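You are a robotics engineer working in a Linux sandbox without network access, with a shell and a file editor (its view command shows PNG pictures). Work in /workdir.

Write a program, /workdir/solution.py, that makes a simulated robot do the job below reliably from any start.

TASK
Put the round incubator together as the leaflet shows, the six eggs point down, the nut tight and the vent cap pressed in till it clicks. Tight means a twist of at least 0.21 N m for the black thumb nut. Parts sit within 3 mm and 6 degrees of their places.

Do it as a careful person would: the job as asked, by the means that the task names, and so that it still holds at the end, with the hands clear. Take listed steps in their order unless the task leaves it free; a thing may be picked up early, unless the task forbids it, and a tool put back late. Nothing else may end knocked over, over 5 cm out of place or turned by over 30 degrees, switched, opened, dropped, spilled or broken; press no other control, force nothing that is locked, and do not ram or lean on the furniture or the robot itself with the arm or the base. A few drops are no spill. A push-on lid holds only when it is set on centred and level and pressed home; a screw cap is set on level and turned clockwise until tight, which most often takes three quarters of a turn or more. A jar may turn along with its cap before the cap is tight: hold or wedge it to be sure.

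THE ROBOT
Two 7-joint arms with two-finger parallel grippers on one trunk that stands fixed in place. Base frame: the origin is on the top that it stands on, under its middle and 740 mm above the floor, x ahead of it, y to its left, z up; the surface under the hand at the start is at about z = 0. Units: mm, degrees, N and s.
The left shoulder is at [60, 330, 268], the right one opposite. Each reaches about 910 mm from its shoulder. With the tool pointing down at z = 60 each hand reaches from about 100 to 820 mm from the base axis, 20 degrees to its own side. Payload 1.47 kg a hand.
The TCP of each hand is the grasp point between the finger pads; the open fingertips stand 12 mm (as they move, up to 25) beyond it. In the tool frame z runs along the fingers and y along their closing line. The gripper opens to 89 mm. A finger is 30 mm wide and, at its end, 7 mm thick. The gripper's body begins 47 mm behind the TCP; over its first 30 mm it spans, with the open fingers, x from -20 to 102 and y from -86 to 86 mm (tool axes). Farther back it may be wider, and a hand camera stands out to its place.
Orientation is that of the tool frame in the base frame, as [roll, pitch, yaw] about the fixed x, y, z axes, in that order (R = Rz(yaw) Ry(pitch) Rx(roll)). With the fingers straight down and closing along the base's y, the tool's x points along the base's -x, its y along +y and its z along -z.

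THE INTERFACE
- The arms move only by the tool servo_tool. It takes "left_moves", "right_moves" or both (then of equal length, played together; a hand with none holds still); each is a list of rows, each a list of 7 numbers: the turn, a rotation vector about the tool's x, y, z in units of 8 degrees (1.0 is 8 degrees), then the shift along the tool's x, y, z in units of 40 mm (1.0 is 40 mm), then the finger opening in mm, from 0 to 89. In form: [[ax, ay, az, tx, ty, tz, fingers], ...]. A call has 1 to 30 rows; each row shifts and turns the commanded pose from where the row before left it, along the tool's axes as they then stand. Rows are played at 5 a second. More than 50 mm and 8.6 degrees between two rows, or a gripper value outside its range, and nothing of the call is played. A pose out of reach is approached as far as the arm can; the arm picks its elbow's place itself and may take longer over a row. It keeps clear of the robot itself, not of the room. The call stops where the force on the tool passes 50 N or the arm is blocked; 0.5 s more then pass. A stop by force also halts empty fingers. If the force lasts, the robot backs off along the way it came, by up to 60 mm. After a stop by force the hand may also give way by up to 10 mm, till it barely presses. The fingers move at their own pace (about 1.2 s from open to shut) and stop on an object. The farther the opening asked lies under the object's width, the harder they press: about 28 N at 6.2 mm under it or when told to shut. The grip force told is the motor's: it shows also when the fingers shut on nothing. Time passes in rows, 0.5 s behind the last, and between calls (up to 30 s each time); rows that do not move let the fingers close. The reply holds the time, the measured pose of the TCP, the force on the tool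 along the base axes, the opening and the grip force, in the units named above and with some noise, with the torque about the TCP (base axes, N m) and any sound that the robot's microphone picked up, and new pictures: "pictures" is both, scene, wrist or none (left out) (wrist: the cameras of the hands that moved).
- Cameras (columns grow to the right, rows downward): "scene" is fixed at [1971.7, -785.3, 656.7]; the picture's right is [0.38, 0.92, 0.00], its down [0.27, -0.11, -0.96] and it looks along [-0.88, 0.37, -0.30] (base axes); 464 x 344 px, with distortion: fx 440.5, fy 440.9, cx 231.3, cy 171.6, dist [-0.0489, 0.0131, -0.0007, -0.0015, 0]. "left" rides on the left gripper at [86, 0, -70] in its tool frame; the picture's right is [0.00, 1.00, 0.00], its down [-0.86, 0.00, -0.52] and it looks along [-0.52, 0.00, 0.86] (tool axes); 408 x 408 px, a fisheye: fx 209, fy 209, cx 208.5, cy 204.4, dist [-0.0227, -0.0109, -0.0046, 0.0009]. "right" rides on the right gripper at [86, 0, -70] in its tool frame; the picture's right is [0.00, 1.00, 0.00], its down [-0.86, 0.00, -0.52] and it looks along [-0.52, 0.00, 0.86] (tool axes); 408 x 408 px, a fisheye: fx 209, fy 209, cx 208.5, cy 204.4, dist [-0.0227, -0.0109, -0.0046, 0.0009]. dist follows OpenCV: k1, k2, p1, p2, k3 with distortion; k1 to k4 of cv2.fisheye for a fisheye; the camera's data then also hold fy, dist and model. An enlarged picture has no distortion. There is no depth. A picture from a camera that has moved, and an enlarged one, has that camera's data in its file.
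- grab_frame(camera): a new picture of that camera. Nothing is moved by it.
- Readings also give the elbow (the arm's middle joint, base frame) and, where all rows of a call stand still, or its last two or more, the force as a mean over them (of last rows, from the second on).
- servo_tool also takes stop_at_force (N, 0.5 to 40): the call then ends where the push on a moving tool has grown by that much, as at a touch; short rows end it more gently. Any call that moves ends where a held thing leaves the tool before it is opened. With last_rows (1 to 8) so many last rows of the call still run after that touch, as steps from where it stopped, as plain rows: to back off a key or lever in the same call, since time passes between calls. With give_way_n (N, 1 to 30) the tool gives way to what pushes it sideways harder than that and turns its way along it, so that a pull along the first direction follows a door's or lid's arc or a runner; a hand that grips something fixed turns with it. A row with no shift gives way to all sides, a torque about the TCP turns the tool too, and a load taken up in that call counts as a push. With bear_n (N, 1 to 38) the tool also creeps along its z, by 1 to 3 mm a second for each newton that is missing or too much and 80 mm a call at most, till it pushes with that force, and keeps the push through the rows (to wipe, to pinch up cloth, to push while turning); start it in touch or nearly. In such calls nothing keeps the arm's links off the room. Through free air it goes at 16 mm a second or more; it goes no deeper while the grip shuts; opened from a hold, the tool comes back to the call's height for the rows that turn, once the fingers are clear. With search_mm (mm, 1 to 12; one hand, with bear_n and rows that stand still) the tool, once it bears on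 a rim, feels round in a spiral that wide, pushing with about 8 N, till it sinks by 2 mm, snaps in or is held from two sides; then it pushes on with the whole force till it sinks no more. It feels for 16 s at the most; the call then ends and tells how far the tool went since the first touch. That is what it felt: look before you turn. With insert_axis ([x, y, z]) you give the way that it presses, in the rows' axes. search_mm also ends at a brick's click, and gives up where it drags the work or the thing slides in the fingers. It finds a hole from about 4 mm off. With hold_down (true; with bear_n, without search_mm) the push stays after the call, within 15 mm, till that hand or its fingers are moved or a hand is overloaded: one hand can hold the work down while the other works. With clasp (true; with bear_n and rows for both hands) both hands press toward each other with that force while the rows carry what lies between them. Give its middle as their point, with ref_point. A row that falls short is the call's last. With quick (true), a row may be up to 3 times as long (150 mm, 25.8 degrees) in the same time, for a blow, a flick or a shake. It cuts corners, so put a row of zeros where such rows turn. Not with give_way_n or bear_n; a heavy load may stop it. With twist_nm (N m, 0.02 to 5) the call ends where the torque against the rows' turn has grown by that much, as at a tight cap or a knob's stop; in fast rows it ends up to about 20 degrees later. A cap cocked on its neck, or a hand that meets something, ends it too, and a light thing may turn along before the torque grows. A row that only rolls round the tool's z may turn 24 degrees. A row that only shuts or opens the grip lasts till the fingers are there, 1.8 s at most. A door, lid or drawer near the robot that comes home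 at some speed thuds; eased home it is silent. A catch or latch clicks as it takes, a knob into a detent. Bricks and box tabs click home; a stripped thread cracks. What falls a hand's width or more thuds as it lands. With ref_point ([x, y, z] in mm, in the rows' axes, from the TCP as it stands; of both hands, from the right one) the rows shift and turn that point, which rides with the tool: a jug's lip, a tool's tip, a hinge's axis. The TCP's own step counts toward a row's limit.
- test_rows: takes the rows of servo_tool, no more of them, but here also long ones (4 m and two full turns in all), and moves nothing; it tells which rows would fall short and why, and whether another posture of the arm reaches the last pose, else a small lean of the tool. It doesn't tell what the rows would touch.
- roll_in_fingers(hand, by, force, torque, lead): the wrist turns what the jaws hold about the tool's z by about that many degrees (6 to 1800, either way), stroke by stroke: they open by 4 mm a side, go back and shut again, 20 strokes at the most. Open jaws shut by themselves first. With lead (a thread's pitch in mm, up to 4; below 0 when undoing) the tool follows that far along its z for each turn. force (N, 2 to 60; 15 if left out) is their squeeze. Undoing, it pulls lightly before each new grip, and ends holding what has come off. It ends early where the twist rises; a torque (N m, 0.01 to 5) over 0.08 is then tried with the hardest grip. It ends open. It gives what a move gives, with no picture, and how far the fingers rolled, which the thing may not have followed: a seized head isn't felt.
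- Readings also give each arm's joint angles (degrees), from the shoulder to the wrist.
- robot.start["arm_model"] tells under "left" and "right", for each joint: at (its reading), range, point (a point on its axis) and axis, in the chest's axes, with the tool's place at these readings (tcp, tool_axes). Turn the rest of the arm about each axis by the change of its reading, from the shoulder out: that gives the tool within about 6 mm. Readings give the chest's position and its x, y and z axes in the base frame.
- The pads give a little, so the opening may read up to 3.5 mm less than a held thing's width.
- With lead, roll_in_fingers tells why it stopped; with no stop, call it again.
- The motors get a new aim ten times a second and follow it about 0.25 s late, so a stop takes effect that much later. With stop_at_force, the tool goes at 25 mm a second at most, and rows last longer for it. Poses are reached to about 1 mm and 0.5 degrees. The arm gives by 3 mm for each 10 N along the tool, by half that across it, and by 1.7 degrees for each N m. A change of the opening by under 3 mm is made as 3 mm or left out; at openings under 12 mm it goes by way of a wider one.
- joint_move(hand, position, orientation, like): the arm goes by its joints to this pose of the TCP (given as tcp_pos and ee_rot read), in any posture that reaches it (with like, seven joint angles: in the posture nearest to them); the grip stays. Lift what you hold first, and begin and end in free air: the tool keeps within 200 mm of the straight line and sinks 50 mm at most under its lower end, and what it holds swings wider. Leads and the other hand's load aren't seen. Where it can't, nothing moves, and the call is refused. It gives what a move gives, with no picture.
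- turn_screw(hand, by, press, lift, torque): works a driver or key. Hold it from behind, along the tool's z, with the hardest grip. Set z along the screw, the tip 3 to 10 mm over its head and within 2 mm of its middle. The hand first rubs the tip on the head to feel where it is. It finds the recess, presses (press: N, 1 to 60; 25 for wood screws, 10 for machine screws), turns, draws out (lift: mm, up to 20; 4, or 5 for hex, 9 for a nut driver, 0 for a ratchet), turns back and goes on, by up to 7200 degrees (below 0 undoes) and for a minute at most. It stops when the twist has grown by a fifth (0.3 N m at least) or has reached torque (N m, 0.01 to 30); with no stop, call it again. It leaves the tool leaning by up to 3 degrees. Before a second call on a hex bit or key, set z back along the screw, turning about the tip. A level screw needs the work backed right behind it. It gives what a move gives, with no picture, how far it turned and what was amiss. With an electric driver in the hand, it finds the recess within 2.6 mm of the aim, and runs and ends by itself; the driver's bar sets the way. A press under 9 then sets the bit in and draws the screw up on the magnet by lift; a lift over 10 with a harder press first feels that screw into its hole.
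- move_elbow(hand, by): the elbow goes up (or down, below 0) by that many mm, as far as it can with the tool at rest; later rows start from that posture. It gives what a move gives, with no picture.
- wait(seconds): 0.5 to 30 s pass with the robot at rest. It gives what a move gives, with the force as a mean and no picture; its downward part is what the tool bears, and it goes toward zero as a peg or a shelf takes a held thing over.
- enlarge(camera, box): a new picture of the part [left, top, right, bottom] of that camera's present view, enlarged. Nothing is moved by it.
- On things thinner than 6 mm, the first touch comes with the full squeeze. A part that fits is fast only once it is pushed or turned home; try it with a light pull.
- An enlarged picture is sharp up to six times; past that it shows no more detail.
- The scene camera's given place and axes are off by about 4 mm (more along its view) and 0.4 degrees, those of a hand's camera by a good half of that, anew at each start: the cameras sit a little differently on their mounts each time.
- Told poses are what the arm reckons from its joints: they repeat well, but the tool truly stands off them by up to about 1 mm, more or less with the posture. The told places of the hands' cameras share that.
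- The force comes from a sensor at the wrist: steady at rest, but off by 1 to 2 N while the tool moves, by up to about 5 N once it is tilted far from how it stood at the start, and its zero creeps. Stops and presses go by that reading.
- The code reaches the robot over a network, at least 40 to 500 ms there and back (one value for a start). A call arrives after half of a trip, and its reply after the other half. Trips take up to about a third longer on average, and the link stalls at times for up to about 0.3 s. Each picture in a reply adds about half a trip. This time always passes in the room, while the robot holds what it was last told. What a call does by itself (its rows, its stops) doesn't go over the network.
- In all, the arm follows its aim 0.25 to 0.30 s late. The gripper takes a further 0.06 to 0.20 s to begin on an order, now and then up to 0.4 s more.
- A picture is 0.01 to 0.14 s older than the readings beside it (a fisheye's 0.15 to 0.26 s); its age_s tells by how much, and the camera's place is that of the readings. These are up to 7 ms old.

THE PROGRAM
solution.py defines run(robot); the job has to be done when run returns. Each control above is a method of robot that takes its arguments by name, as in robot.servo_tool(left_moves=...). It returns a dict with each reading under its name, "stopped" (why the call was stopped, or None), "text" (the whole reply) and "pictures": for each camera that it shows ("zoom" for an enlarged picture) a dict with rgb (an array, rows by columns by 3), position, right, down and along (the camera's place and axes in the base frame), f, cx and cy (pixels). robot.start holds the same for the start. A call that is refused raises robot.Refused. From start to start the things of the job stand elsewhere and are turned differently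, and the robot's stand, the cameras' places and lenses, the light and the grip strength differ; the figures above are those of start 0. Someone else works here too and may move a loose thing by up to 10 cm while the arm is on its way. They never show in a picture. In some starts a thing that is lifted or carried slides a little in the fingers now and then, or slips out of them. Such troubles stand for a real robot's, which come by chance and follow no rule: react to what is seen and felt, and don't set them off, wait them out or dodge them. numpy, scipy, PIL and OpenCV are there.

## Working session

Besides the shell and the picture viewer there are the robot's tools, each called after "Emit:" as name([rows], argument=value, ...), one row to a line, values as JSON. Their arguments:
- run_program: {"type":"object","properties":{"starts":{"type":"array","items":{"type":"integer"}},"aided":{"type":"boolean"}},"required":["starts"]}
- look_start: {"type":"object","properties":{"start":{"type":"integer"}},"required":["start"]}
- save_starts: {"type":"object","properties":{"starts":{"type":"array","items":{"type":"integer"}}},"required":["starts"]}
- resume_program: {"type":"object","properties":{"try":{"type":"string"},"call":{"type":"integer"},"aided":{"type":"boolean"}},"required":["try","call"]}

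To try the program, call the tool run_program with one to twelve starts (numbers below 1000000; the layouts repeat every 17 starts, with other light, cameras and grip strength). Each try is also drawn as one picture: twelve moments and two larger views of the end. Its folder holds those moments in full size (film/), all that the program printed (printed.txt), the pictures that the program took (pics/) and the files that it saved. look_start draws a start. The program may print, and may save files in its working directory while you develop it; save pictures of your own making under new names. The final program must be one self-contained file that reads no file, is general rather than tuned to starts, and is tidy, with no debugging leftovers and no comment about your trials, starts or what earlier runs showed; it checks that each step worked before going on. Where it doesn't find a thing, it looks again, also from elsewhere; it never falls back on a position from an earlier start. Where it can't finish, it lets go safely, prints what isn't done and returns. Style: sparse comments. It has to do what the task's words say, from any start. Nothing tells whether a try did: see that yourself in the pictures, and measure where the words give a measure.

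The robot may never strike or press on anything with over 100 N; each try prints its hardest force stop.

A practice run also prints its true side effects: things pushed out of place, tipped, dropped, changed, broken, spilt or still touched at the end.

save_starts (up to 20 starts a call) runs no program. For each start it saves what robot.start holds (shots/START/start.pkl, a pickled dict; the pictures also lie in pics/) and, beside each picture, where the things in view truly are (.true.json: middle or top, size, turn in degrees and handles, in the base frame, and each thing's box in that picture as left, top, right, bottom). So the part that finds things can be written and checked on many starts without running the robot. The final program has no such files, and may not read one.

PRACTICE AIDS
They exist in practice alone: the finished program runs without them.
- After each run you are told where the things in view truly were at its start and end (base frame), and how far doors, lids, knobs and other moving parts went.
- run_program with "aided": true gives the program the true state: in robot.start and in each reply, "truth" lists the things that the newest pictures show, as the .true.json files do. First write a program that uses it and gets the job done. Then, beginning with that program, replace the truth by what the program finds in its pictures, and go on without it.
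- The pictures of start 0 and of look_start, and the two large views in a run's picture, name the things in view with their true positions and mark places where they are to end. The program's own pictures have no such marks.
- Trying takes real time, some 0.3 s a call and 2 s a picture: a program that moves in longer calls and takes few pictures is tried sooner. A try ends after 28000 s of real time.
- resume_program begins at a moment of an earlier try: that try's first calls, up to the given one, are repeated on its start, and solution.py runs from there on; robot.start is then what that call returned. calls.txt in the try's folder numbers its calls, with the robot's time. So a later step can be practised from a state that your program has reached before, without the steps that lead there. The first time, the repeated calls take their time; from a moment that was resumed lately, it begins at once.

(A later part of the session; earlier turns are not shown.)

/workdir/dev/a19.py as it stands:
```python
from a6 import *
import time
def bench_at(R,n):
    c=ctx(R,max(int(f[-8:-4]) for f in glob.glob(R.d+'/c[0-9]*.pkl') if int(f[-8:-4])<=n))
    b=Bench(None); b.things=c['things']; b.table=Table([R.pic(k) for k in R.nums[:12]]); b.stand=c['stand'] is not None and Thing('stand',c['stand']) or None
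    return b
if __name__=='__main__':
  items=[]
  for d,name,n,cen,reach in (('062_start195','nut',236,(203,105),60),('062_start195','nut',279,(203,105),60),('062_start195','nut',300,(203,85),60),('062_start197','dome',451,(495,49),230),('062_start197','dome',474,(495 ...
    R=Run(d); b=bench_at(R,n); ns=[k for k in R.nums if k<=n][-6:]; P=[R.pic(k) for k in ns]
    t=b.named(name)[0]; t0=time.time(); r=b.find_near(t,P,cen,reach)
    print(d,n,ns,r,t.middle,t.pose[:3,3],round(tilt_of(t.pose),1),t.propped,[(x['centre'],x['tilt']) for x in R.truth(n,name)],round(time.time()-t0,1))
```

```bash
cd /workdir; ls src; cat src/70_planning.py
```

```text
10_geometry.py
20_shapes.py
30_world.py
40_pictures.py
45_fitting.py
50_finding.py
60_rig.py
70_planning.py
80_bench.py
90_job.py


# ---------------------------------------------------------------- planning

HIGH = 400          # at this height the hands are clear of everything on the table
BACK_OFF = 75       # from here a hand looks at what it is about to grip
PUSH = 70           # how far a thing is pushed if the fingers cannot get around it
STRIDE = 36         # the longest step with a thing in the hand
HANDOVER = (450, 0, 460)    # where the dome goes from hand to hand
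CELL = 15           # the spacing of the places through which ways are sought


@dataclass
class Plan:
    """How one hand takes a thing to a goal."""
    thing: Thing
    hand: str
    grasp: np.ndarray       # the tool in the thing's frame
    entry: tuple            # the pose that the hand comes down from, and the arm's posture there
    path: list
    goal: np.ndarray        # the thing's pose at the end
    final: bool


def grips(thing):
    """Tool poses that grip a thing across its axis."""
    kind, frame, leans = thing.kind, thing.pose, (0, 12, 24, 36, 45, 53, 60, -12, -24, -36, -42)
    if thing.stance == "upside down":
        frame = frame @ shift(*2 * kind.middle) @ turn(x=180)
    stances, headings = [pose(frame[:3, :3])], range(30, 360, 60) if kind.turns else range(0, 360, 15)
    if thing.name == "egg" and 8 < tilt_of(frame) < 30:
        stances.append(between(stances[0], levelled(stances[0]), 0.5))
    if thing.stance == "lying":
        stances = [turn(*spin * frame[:3, 2]) for spin in (0, -15, 15, -30, 30)]
        headings, leans = bearing(frame[:, 2]) + np.array([0, 180]), range(-42, 61, 6)
    tools = []
    for axes, heading, lean in product(stances, headings, leans):
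        sine, cosine = np.sin(np.radians(lean)), np.cos(np.radians(lean))
        pad = np.array([-8 * sine, 0, fingertip(kind.width) - 6 - 4 * abs(sine)])
        height = np.interp(abs(lean), (0, 55), kind.tips)
        height += (6 + 4 * abs(sine)) * cosine + (15 - 8 * abs(sine)) * abs(sine)
        if thing.stance == "lying" and thing.name != "egg":
            height = kind.outline[-1][1] - 4.5
        tools.append(shift(*apply(frame, (0, 0, height))) @ axes @ pointing_down(heading, lean) @ shift(*-pad))
    return np.array(tools)


def lean_of(tools):
    return np.degrees(np.arccos(np.clip(-tools[..., 2, 2], -1, 1)))


def strain(arm, tools):
    """How awkward tool poses are for an arm."""
    wrists = apply(tools, [(0, 0, -247)])[:, 0] - arm.shoulder
    stretch = norm(wrists)
    roll = np.abs(wrapped(bearing(wrists.T) - bearing(-tools[:, :3, 1].T) + 90))
    awkward = (np.maximum(stretch - 640, 0) / 3 + np.maximum(275 - stretch, 0) / 3 + stretch / 100 + roll / 40
               + np.maximum(roll - 130, 0) / 3)
    return np.where((stretch > 728) | (stretch < 248) | (roll > 162), np.inf, awkward)


def crowding(obstacles, opening, tools, way_out):
    """How tight it is around open fingers at the tool poses and on their way out."""
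    balls = gripper_balls(opening)
    tight = np.where(obstacles.tool_room(balls, tools) < 0.5, np.inf, 0.0)
    if np.isfinite(tight).any():
        free = np.isfinite(tight)
        room = np.min([obstacles.tool_room(balls, way_out(tools[free], d)) for d in (9, 25, 50, BACK_OFF)], 0)
        tight[free] = np.where(room < 1.5, np.inf, 90 / np.clip(room, 1, 9) - 10)
    return tight


def aversion(thing, hand, tools):
    """An extra cost for tool poses that are like those which have failed on a thing."""
    costs = 0
    for bad in (tool for tried, tool in thing.refused if tried == hand):
        likeness = norm((tools - bad)[:, :3, :3].reshape(-1, 9))
        costs += np.where(likeness < 0.1, np.inf, np.interp(likeness, (0.2, 1), (40, 6)))
    return costs


def passable(arm, obstacles, joints, path):
    """The arm's posture at the end of a path along which it stays clear and is not needlessly stretched, or None."""
    postures = arm.follow(joints, path)
    if not postures or min(posture[3] for posture in postures) < min(42, joints[3] - 3, postures[-1][3]):
        return None
    return postures[-1] if obstacles.arm_room(arm, postures) > 6 else None


def way_up(arm, obstacles, joints, start, opening):
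    """A straight way from start to a pose high over the table: that pose and the posture there, or None."""
    inward = np.r_[arm.shoulder[:2] - start[:2, 3], 0] / norm(arm.shoulder[:2] - start[:2, 3])
    aside, balls = np.cross(inward, (0, 0, 1)), gripper_balls(opening)
    least = min(8, obstacles.tool_room(balls, start) - 1)
    for pull, swerve in sorted(product((0, 70, 140, 220, -80), (0, -90, 90, -180, 180)), key=norm):
        top = shift(*(pull * inward + swerve * aside + (0, 0, HIGH - start[2, 3]))) @ start
        path = spaced([start, top], 30)
        if strain(arm, top[None])[0] < 35 and obstacles.tool_room(balls, path).min() > least:
            posture = passable(arm, obstacles, joints, path)
            if posture is not None:
                return top, posture
    return None


def poses_between(arm, start, end):
    """The tool at table height at start, at end and at places around them, turned more like the nearer one."""
    ends = np.array([start[:3, 3], end[:3, 3]]) * (1, 1, 0)
    places = plane(ends.min(0) - 225, ends.max(0) + 225, CELL, 0).reshape(-1, 3)
    places = places[norm(places[:, None] - ends).sum(1) < norm(ends[1] - ends[0]) + 400]
    distances = norm(places[:, None] - ends) + 0.01
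    places, shares = np.vstack([ends, places]), np.r_[0, 1, distances[:, 0] / distances.sum(1)]
    rolls = [wrapped(heading_of(tool) - bearing(tool[:3, 3] - arm.shoulder)) for tool in (start, end)]
    leans = Slerp((0, 1), Rotation.from_matrix([(turn(z=-heading_of(tool)) @ tool)[:3, :3] for tool in (start, end)]))
    headings = bearing((places - arm.shoulder).T) + np.interp(shares, (0, 1), rolls)
    tools = np.tile(np.eye(4), (len(places), 1, 1))
    tools[:, :3, :3] = (Rotation.from_rotvec(np.outer(headings, (0, 0, 1)), degrees=True) * leans(shares)).as_matrix()
    tools[:, :3, 3] = places
    return tools


def clear_heights(obstacles, balls, tools, margin):
    """How far each tool pose has to be lifted to be clear of the table, and how much more for the things on it."""
    spheres = placed(balls, tools)
    least = margin + 0.1 - (spheres[..., 2] - spheres[..., 3]).min(1)
    more = 256.0 * (obstacles.tool_room(balls, upward(tools, least)) < margin)
    blocked = np.flatnonzero(more)
    for step in (128, 64, 32, 16, 8, 4, 2) if len(blocked) else ():
        more[blocked] -= step * (obstacles.tool_room(balls, upward(tools, least + more - step)[blocked]) > margin)
    return least - 0.35 * margin, more


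def cheapest_route(places, tolls):
    """The indices of neighbouring places that lead from the first to the second, or None."""
    a, b = KDTree(places[:, :2]).query_pairs(1.5 * CELL, output_type="ndarray").T
    steps = places[a] - places[b]
    costs = (norm(steps[:, :2]) + 0.1) * (tolls[a] + tolls[b]) + np.abs(steps[:, 2])
    _, onward = dijkstra(coo_matrix((costs, (a, b)), (len(places),) * 2), False, 1, return_predecessors=True)
    route = [0]
    while route[-1] >= 0 and route[-1] != 1:
        route.append(onward[route[-1]])
    return route if route[-1] == 1 else None


def way_across(arm, obstacles, joints, start, end, hand_balls, load_balls, hover):
    """A path that carries something to a pose over end, around things rather than over them; or None."""
    balls, tools = np.vstack([hand_balls, load_balls]), poses_between(arm, start, end)
    least, more = clear_heights(obstacles, balls, tools, 13)
    hemmed = (norm(tools[:, :2, 3] - start[:2, 3]) < 50) & (more > 44)     # better squeeze out than climb out
    if hemmed.any():
        more[hemmed] = np.minimum(more[hemmed], clear_heights(obstacles, balls, tools[hemmed], 7)[1])
    heights = least + more
    heights[1] = max(heights[1], end[2, 3] + hover)
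    awkward = np.where(more < 256, 1 + strain(arm, upward(tools, heights)) / 30, np.inf)
    for caution in (0.07, 0.003):
        route = cheapest_route(upward(tools, heights)[:, :3, 3], awkward + caution * more)
        if not route:
            break
        path = list(upward(tools[route], maximum_filter1d(heights[route], 3)))
        lifts = spaced([start, path[0]], 15) + spaced([end, path[-1]], 15)
        if (obstacles.tool_room(balls, spaced(path, 15)).min() > 4 and obstacles.tool_room(hand_balls, lifts).min() > 1
                and passable(arm, obstacles, joints, spaced([start, *path[:-1:2], path[-1], end], 45, 15)) is not None):
            return path
    return None


def skimming(obstacles, balls, waypoints):
    """A path over the waypoints that is no higher than it has to be between the first and the last."""
    tools = np.array([waypoints[0], *spaced([upward(tool, waypoints[0][2, 3] - tool[2, 3]) for tool in waypoints], 10)])
    heights = np.maximum(np.add(*clear_heights(obstacles, balls, tools, 10)), 0)
    heights[-1] = max(heights[-1], waypoints[-1][2, 3] - waypoints[0][2, 3])
    along = np.r_[0, np.cumsum(norm(np.diff(tools[:, :2, 3], axis=0)))]
    return upward(tools, (heights - 1.3 * np.abs(along - along[:, None])).max(1))


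def thinned(obstacles, balls, path):
    """The path in steps that are as long as they can be without cutting its corners too closely."""
    kept = [path[0]]
    for here, following in zip(path[1:], path[2:]):
        shortcut = spaced([kept[-1], following], 4)
        if norm(following[:3, 3] - kept[-1][:3, 3]) >= STRIDE or obstacles.tool_room(balls, shortcut).min() < 3.5:
            kept.append(here)
    return kept + [path[-1]]


def way_over_rim(arm, obstacles, joints, base, egg, start, end):
    """The path into the base on which an egg is least likely to fall far, or None.

    It is best taken in between two cups: from the top of a cup it would tumble out over the rim.
    """
    held = inverse(start) @ egg.pose
    balls = np.vstack([gripper_balls(egg.kind.width), carried_balls(egg, inverse(held), 0)])
    over = pose(end[:3, :3], -end[:3, :3] @ apply(held, egg.kind.middle))
    gates = [[shift(*place) @ over for place in apply(base, polar((135, 85), angle))] for angle in range(0, 360, 60)]
    ways = []
    for gate in [*gates, []]:
        path = skimming(obstacles, balls, [start, *gate, end])
        x, y, z = apply(inverse(base) @ path @ held, [egg.kind.middle])[:, 0].T
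        fall = z - egg.kind.middle[2] - np.where(np.hypot(x, y) < (97 if gate else 83), 40, 0)
        ways.append((ramp(fall, 40, 55).sum() + len(path) / 15, list(path)))
    for _, path in sorted(ways, key=lambda way: way[0]):
        if passable(arm, obstacles, joints, path[::2]) is not None:
            return thinned(obstacles, balls, path)
    return None


def way_in(arm, obstacles, tool, opening):
    """How the arm gets down to a grip: its posture there and its entry; or None."""
    for swivel in (0, -25, 25, -50, 50):
        joints = arm.posture(tool, swivel)
        hover = backward(tool, BACK_OFF)
        posture = None if joints is None else passable(arm, obstacles, joints, [tool, *spaced([tool, hover], 40)])
        entry = None if posture is None else way_up(arm, obstacles, posture, hover, opening)
        if entry:
            return joints, entry
    return None


def handy_goals(arm, obstacles, thing, tool, goals, extras):
    """The few best goals for a thing that is held with the tool at this pose."""
    ends = goals @ inverse(thing.pose) @ tool
    costs = extras + strain(arm, ends) + np.abs(wrapped(bearing(ends[:, :3, 1].T) - bearing(tool[:, 1]))) / 60
    costs[(lean_of(ends) > 70) | (np.abs(ends[:, 2, 1] - tool[2, 1]) > 0.2 + abs(tool[2, 1]))] = np.inf
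    order = [i for i in np.argsort(costs)[:160] if np.isfinite(costs[i])]
    costs = costs[order] + crowding(obstacles, thing.kind.release, ends[order], upward) if order else []
    return [goals[order[i]] for i in np.argsort(costs)[:4] if np.isfinite(costs[i])]


def way_to(arm, obstacles, thing, tool, joints, goals):
    """The path to the first of the goals to which a held thing can be carried, and that goal; or None."""
    grasp = inverse(thing.pose) @ tool
    for goal in goals:
        there = arm.solve(goal @ grasp, joints, steps=40)
        if there is None or obstacles.arm_room(arm, [there]) < 6:
            continue
        path = way_across(arm, obstacles, joints, tool, goal @ grasp, gripper_balls(thing.kind.width),
                          carried_balls(thing, grasp, thing.kind.sag), thing.kind.lead + 20)
        if path:
            return path, goal
    return None


def plan_move(bench, thing, goals, extras, most_lean, final):
    """The handiest way to take a thing to one of the goals, each of which has an extra cost; or None."""
    tools, choices = grips(thing), []
    upright = lean_of(inverse(thing.pose) @ tools)
    for hand, arm in bench.rig.arms.items():
        costs = strain(arm, tools) + lean_of(tools) / 3 + (tools[:, 2, 0] < -0.1) * lean_of(tools) / 6
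        costs += min(strain(arm, goals @ pointing_down(0)[None] @ shift(z=-30)))
        costs += max(0, 340 - norm(thing.middle[:2] - arm.shoulder[:2] * (1, -1))) / 6 + max(
            0, 160 - thing.middle[0]) / 6 * (thing.middle[1] * arm.shoulder[1] < 0)
        costs[upright > most_lean] = np.inf
        costs += aversion(thing, hand, tools) + 200 * np.abs(tools[:, :3, 1] @ thing.pose[:3, 2])
        usable = np.flatnonzero(np.isfinite(costs))
        if len(usable):
            costs[usable] += crowding(bench.obstacles(hand), thing.opening, tools[usable], backward)
            costs[usable] += final * upright[usable] / 3
        choices += [(costs[i], hand, i) for i in usable if np.isfinite(costs[i])]

    for _, hand, index in sorted(choices)[:70]:
        arm, obstacles, tool = bench.rig.arms[hand], bench.obstacles(hand, thing), tools[index]
        handy = handy_goals(arm, obstacles, thing, tool, goals, extras)
        approach = handy and way_in(arm, obstacles, tool, thing.opening)
        way = approach and way_to(arm, obstacles, thing, tool, approach[0], handy)
        if way:
            return Plan(thing, hand, inverse(thing.pose) @ tool, approach[1], *way, final)
    return None


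def plan_push(bench, thing):
    """The handiest way for shut fingers to push a thing along the table to where there is more room; or None."""
    radius, balls, choices = thing.kind.radius, gripper_balls(0), []
    stances = np.array([shift(z=7) @ pointing_down(heading, lean) @ shift(z=-fingertip(0) - abs(lean) / 4)
                        for heading, lean in product(range(0, 360, 90), (0, 20, -20))])
    for (hand, arm), angle in product(bench.rig.arms.items(), range(0, 360, 15)):
        track = thing.middle + polar((15, 40, PUSH), angle)
        room = bench.obstacles(hand, thing).room(np.c_[track, np.full(3, radius)], table=False)
        if room.min() > -1 and bench.table.depth(track[-1]) > 120:
            starts = shift(*thing.middle[:2]) @ turn(z=angle) @ shift(-radius - 24) @ stances
            costs = (strain(arm, starts) + lean_of(starts) / 3 + crowding(bench.obstacles(hand), 0, starts, backward)
                     - min(room[-1], 50))
            choices += [(cost, hand, start, angle) for cost, start in zip(costs, starts) if np.isfinite(cost)]
    for _, hand, start, angle in sorted(choices, key=lambda choice: choice[0])[:40]:
        arm, obstacles = bench.rig.arms[hand], bench.obstacles(hand, thing)
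        path = spaced([start, shift(*polar(PUSH + 12, angle)) @ start], 15)
        approach = obstacles.tool_room(balls, path).min() > 1 and way_in(arm, obstacles, start, 0)
        if approach and passable(arm, obstacles, approach[0], path) is not None:
            goal = shift(*polar(PUSH, angle)) @ thing.pose
            return Plan(thing, hand, inverse(thing.pose) @ start, approach[1], path, goal, False)
    return None


def handing_over(arm, point=(0, 0, 0)):
    """An upright pose of a hand at its side of the hand-over, and a level one that has a tool point at that place."""
    side = np.sign(arm.shoulder[1])
    return (shift(HANDOVER[0], 240 * side, HIGH) @ pointing_down(-90 * side),
            shift(*HANDOVER) @ pointing_down(-90 * side, 90) @ shift(*np.negative(point)))


def plan_holding_out(bench, dome):
    """The handiest way to lift the overturned dome by its rim and offer its knob to the other hand; or None."""
    grasps = np.array([turn(z=angle) @ shift(93, 0, 68 + fingertip(0)) @ pointing_down(heading)
                       for angle, heading in product(range(0, 360, 15), (-90, 90))])
    tools, opening, choices = dome.pose @ grasps, dome.kind.opening, []
    for hand, arm in bench.rig.arms.items():
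        costs = strain(arm, tools) + crowding(bench.obstacles(hand, dome), opening + 20, tools, backward)
        costs += aversion(dome, hand, tools)
        choices += [(costs[i], hand, i) for i in np.flatnonzero(np.isfinite(costs))]
    for _, hand, index in sorted(choices):
        arm, obstacles, grasp = bench.rig.arms[hand], bench.obstacles(hand, dome), grasps[index]
        if approach := way_in(arm, obstacles, tools[index], opening):
            path = [upward(tools[index], BACK_OFF), approach[1][0], *handing_over(arm, inverse(grasp)[:3, 3])]
            steps = spaced([upward(tools[index], 10), *path], 30)
            room = obstacles.tool_room(np.vstack([gripper_balls(0), carried_balls(dome, grasp, 0)]), steps)
            if room.min() > min(room[0] - 3, 8) and passable(arm, obstacles, approach[0], steps) is not None:
                return Plan(dome, hand, grasp, approach[1], path, path[-1] @ inverse(grasp), False)
    return None


def stand_grips(stand):
    """Tool poses that grip the top edge of the leaflet's board."""
    edge = stand.pose @ shift(0, *STAND[1]) @ turn(x=bearing(STAND[1] - STAND[0]) - 90)
    return np.array([edge @ shift(x) @ pointing_down(heading, lean)
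                     for x, heading, lean in product(range(-120, 121, 15), (0, 180), range(0, 46, 9))])


def plan_stand_move(bench, goals):
    """The handiest way to lift the leaflet's stand to one of the first goals, held near its middle; or None."""
    stand, tools, choices = bench.stand, stand_grips(bench.stand), []
    grasps = inverse(stand.pose) @ tools
    for (hand, arm), (rank, goal) in product(bench.rig.arms.items(), enumerate(goals[:25])):
        costs = (np.maximum(strain(arm, upward(tools, 15)), strain(arm, upward(goal @ grasps, 15))) / 4
                 + np.abs(grasps[:, 0, 3]) / 5 + rank / 3)
        choices += [(costs[i], hand, i, rank) for i in np.flatnonzero(np.isfinite(costs))]
    for _, hand, index, rank in sorted(choices)[:300]:
        arm, obstacles = bench.rig.arms[hand], bench.obstacles(hand)
        tool, end = tools[index], goals[rank] @ grasps[index]
        path = upward(np.array([tool, goals[rank] @ inverse(levelled(stand.pose)) @ tool, end]), 18)
        free = obstacles.tool_room(gripper_balls(STAND_OPENING), tool) > 2
        approach = free and way_in(arm, obstacles, tool, STAND_OPENING)
        if approach and arm.follow(approach[0], spaced([tool, *path, end], 20)):
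            return Plan(stand, hand, grasps[index], approach[1], list(path), goals[rank], False)
    return None
```

```bash
cd /workdir; tail -5 runs/081_start1031/calls.txt; wc -l runs/081_start1031/calls.txt runs/083_start1038/calls.txt; ls runs/081_start1031/pics | wc -l; cat dev/build.sh; cat dev/dbg.py; cat dev/e29.py; cat dev/a30.py; nproc
```

```text
473 952.6 s servo_tool
474 954.0 s servo_tool
475 955.5 s servo_tool
476 957.4 s servo_tool
477 959.8 s joint_move
  477 runs/081_start1031/calls.txt
  884 runs/083_start1038/calls.txt
 1361 total
244
#!/bin/bash
# usage: build.sh [extra files]  -> solution.py
cd /workdir; cat src/[1-9]*.py "$@" > solution.py


# ---- practice-only logging
import pickle as _pk, time as _time, traceback as _tb
np.set_printoptions(precision=2, suppress=True, linewidth=220, legacy='1.25')
_LOG = open('log.txt', 'w'); _S = dict(n=0, truth={}, t=0, pic=0)
def _log(*a): print(f"{_S['t']:6.1f} #{_S['n']}", *a, file=_LOG, flush=True)
def _ps(m): return f"{m[:3,3].round(1)} tilt {tilt_of(m):.1f} yaw {bearing(m[:,0]):.1f}"
def _wrap(cls, name, after):
    old = getattr(cls, name)
    def new(self, *a, **k):
        try: r = old(self, *a, **k)
        except Trouble as e:
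            if not hasattr(e, 'logged'): _log('!!', name, e)
            e.logged = 1; raise
        after(self, r, *a, **k); return r
    setattr(cls, name, new)
def _call(self, r, control, **k):
    _S['n'] += 1; _S['t'] = r.get('t', _S['t'])
    if r.get('stopped') or r.get('heard'): _log('   ', control, {x: y for x, y in k.items() if 'moves' not in x}, 'stopped:', str(r.get('stopped')).split('; the commanded')[0].replace('the force on the tool changed by as much as was asked', 'touch'), 'heard:', r.get('heard'))
    if 'fall short' in r.get('text', ''): _log('    test', r['text'][:200])
    for cam, p in (r.get('pictures') or {}).items():
        _S['pic'] += 1
        d = dict(p, hand=k.get('camera'), name=f"{_S['n']:04d}", state={x: y for x, y in self.readings.items() if x not in ('pictures', 'text', 'arm_model')})
        _pk.dump(d, open(f"p{_S['n']:04d}.pkl", 'wb'))
    for t in r.get('truth') or ():
        seen = _S['truth'].setdefault(t['name'], [])
        key = (np.array(t['centre']), t['tilt'])
        if not any(norm(key[0] - c) < 2.5 and abs(key[1] - a) < 2 for c, a in seen):
            if _S['pic'] > 12: _log('      truth', t['name'], t['centre'], 'tilt', t['tilt'], 'yaw', t['yaw'])
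            seen.append(key)
_wrap(Rig, 'call', _call)
_fit = fit
def fit(thing, pictures, *a, **k):
    m = _fit(thing, pictures, *a, **k); _S['met'] = m; _S.setdefault('mets', []).append(m); return m
_examine = Bench.examine
def _ex(s, thing, pictures):
    before = thing.pose; m = _examine(s, thing, pictures)
    if len(pictures) < 7: _log('  examine', len(pictures), thing.name, round(m, 2), _ps(thing.pose), 'moved', (thing.pose - before)[:3, 3])
    return m
Bench.examine = _ex
_any = match_any_way
def match_any_way(thing, pictures):
    before = thing.middle; m = _any(thing, pictures); _log('  any_way', thing.name, round(m, 2), 'from', before, 'middle', thing.middle, _ps(thing.pose)); return m
_wrap(Bench, 'book', lambda s, r, t: _log('  book', t.name, t.seat is not None))
_wrap(Bench, 'find_base', lambda s, r, *a: _log('  find_base', r, _ps(s.base.pose)))
_wrap(Bench, 'glimpse', lambda s, r, t, *a: _log('  glimpse', t.name, r, _ps(t.pose)))
def _fob(s, t, pictures, centre, reach):
    _pk.dump(dict(name=t.name, pose=t.pose, centre=centre, reach=reach, views=len(pictures), things=[(x.name, x.pose, x.seat) for x in s.things]), open(f"b{_S['n']:04d}.pkl", 'wb'))
    r = _fob0(s, t, pictures, centre, reach); _log('  find_near', t.name, reach, r, _ps(t.pose), 'propped' * bool(t.propped)); return r
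_fob0 = Bench.find_near; Bench.find_near = _fob
_wrap(Bench, 'take_stock', lambda s, r, *a: _log('stock', [(t.name, t.pose[:2, 3].round().tolist(), round(tilt_of(t.pose))) for t in s.things], s.stand and _ps(s.stand.pose)))
_wrap(Bench, 'plan', lambda s, p, *a: _log('!! no plan', [(t.name, t.middle) for t in a[0]]) if not p else _log('PLAN', p.thing.name, p.hand, _ps(p.thing.pose), 'lean', round(float(lean_of(p.thing.pose @ p.grasp))), 'heading', round(heading_of(p.thing.pose @ p.grasp)), '->', _ps(p.goal), 'final' if p.final else 'relay'))
_wrap(Job, 'calibrate', lambda s, r, h: _log('calibrate', h, np.array(_S['mets'][-3:]), s.rig.eyes[h].mount, _ps(s.bench.base.pose)))
_wrap(Job, 'take', lambda s, r, p: _log('  take', r, s.rig.width(p.hand), s.rig.read(p.hand, 'grip_force')))
_me = Job.measure
def _measure(s, hand, thing, *a, **k):
    _S['mets'] = []
    try: r = _me(s, hand, thing, *a, **k)
    except Trouble: _log('  measure FAILED', thing.name, np.array(_S['mets'])); raise
    _log('  measure', thing.name, np.array(_S['mets']), _ps(r), 'moved', (r - thing.pose)[:3, 3]); return r
Job.measure = _measure
_hold = Job.check_hold
def _check_hold(s):
    hand, thing = s.load; before = s.held; _S['mets'] = []
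    try: _hold(s)
    finally: _log('  hold', np.array(_S['mets']), np.r_[apply(s.held, thing.kind.middle) - apply(before, thing.kind.middle), rotation_vector(s.held @ inverse(before))], 'width', s.rig.width(hand))
Job.check_hold = _check_hold
_wrap(Job, 'lower', lambda s, r, g, *a: _log('  lower', (s.rig.tool(s.load[0]) @ s.held - g)[:3, 3], s.rig.read(s.load[0], 'wrist_force')))
#_wrap(Job, 'feel_in', lambda s, r, g, *a: _log('  feel_in', (s.rig.tool(s.load[0]) @ s.held - g)[:3, 3], s.rig.read(s.load[0], 'wrist_force')))
_wrap(Job, 'tighten', lambda s, r, *a: _log('  tighten', r))
_wrap(Job, 'press_home', lambda s, r, *a: _log('  pressed'))
_wrap(Job, 'find_again', lambda s, r, h, t: _log('  find_again', t.name, _ps(t.pose)))
_psm = plan_stand_move
def plan_stand_move(b, g):
    p = _psm(b, g); _log('STAND', len(g), _ps(b.stand.pose), p and (p.hand, p.grasp[:3, 3], round(float(lean_of(b.stand.pose @ p.grasp))), _ps(p.goal))); return p
_wrap(Job, 'move_stand', lambda *a: 0)
_wrap(Job, 'mount', lambda *a: 0)
_wrap(Job, 'recover', lambda *a: 0)
_wrap(Bench, 'plan_onward', lambda s, p, *a: _log('  ONWARD', _ps(p.goal), 'final' if p.final else 'relay'))
_cu = Job.close_up
def _close_up(s, hand, thing, *a):
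    p = _cu(s, hand, thing, *a)
    _pk.dump(dict(name=thing.name, pose=thing.pose, why='/'.join(f.name for f in _tb.extract_stack()[-6:-1] if f.name[0] != '_' and f.name != 'new'), things=[(t.name, t.pose, t.seat) for t in s.bench.things], mount=s.rig.eyes[hand].mount, stand=s.bench.stand and s.bench.stand.pose), open(f"c{_S['n']:04d}.pkl", 'wb'))
    return p
Job.close_up = _close_up
_run = run
def run(robot):
    _pk.dump(dict(robot.start), open('start.pkl', 'wb'))
    t0 = _time.time()
    try: _run(robot)
    except Exception: _log(_tb.format_exc()); print(_tb.format_exc()[-300:])
    _log('END real', round(_time.time() - t0))
_wrap(Bench, 'refine', lambda s, r, *a: _log('refined', [(t.name, t.pose[:2, 3].round().tolist(), round(tilt_of(t.pose))) for t in s.things], s.stand and _ps(s.stand.pose)))

_wrap(Job, 'twist_firmly', lambda s, r, *a: (_log('  twist', r), print('twist', round(r, 2))))
_pp = plan_push
def plan_push(b, t):
    p = _pp(b, t); _log('PUSH', t.name, t.middle, p and (p.hand, apply(p.goal, t.kind.middle))); return p
_wrap(Job, 'push', lambda *a: 0)
_wrap(Job, 'draw_back', lambda s, r: _log('  draw_back', r))
_mp = match_propped
def match_propped(t, P):
    m = _mp(t, P); _log('  propped', len(P), t.name, round(m, 2), _ps(t.pose)); return m
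_ph = plan_holding_out
def plan_holding_out(b, t):
    p = _ph(b, t); _log('HOLD OUT', t.middle, p and (p.hand, p.grasp[:3, 3], heading_of(t.pose @ p.grasp))); return p
_wrap(Job, 'take_over', lambda s, r, h, t: _log('  take_over', h, s.rig.width(h), [s.rig.read(x, 'wrist_force') for x in HANDS], s.held[:3, 3]))
_wrap(Job, 'turn_over', lambda *a: _log('  turned over'))
_wrap(Rig, 'grip', lambda s, r, h, o: o == 0 and _log('  shut', h, r))

def run(robot):
    np.set_printoptions(precision=1, suppress=True, linewidth=200)
    s = robot.start
    print(s['text'][:900] if 'text' in s else {k: v for k, v in s.items() if 'left' in k})
    for i in range(6):
        r = robot.grab_frame(camera='scene')
        print(r.get('t'), r.get('heard'), [(t['centre'], t['tilt']) for t in r['truth'] if 'egg' in t['name'] and (t['centre'][0] < 350 or t['centre'][1] > 150) and 'hold' not in t['name']])
from a19 import *
class FakeRig:
    def __init__(s,st): s.arms={h:Arm(st['arm_model'][h],st) for h in HANDS}
def planning_bench(d,n):
    R=Run(d); b=bench_at(R,n); b.rig=FakeRig(pickle.load(open(R.d+'/start.pkl','rb'))); return b
if __name__=='__main__':
    b=planning_bench('063_start308',602); t=b.named('nut')[0]; print(t.pose[:3,3],t.stance)
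    goals,ex=b.goals(t,'tip over'); tools=grips(t); arm=b.rig.arms['left']; ob=b.obstacles('left',t)
    cr=crowding(b.obstacles('left'),t.kind.opening,tools,backward)
    for lean in sorted(set(np.round(lean_of(tools)*np.sign(tools[:,2,0]+1e-9)))):
        idx=[i for i in range(len(tools)) if abs(lean_of(tools[i])*np.sign(tools[i,2,0]+1e-9)-lean)<1]
        ok=[i for i in idx if np.isfinite(cr[i]) and np.isfinite(strain(arm,tools[i:i+1])[0])]
        hg=[len(handy_goals(arm,ob,t,tools[i],goals,ex)) for i in ok]
        print(lean,len(idx),len(ok),hg)
        if ok:
            ends=goals@inverse(t.pose)@tools[ok[0]]; e=[x for x in ends if lean_of(x)<70 and abs(x[2,1])<.2]
            if e: print('   ends',len(e),lean_of(e[0]),e[0][2,0],ob.tool_room(gripper_balls(t.kind.release),np.array(e)).max())
2
```

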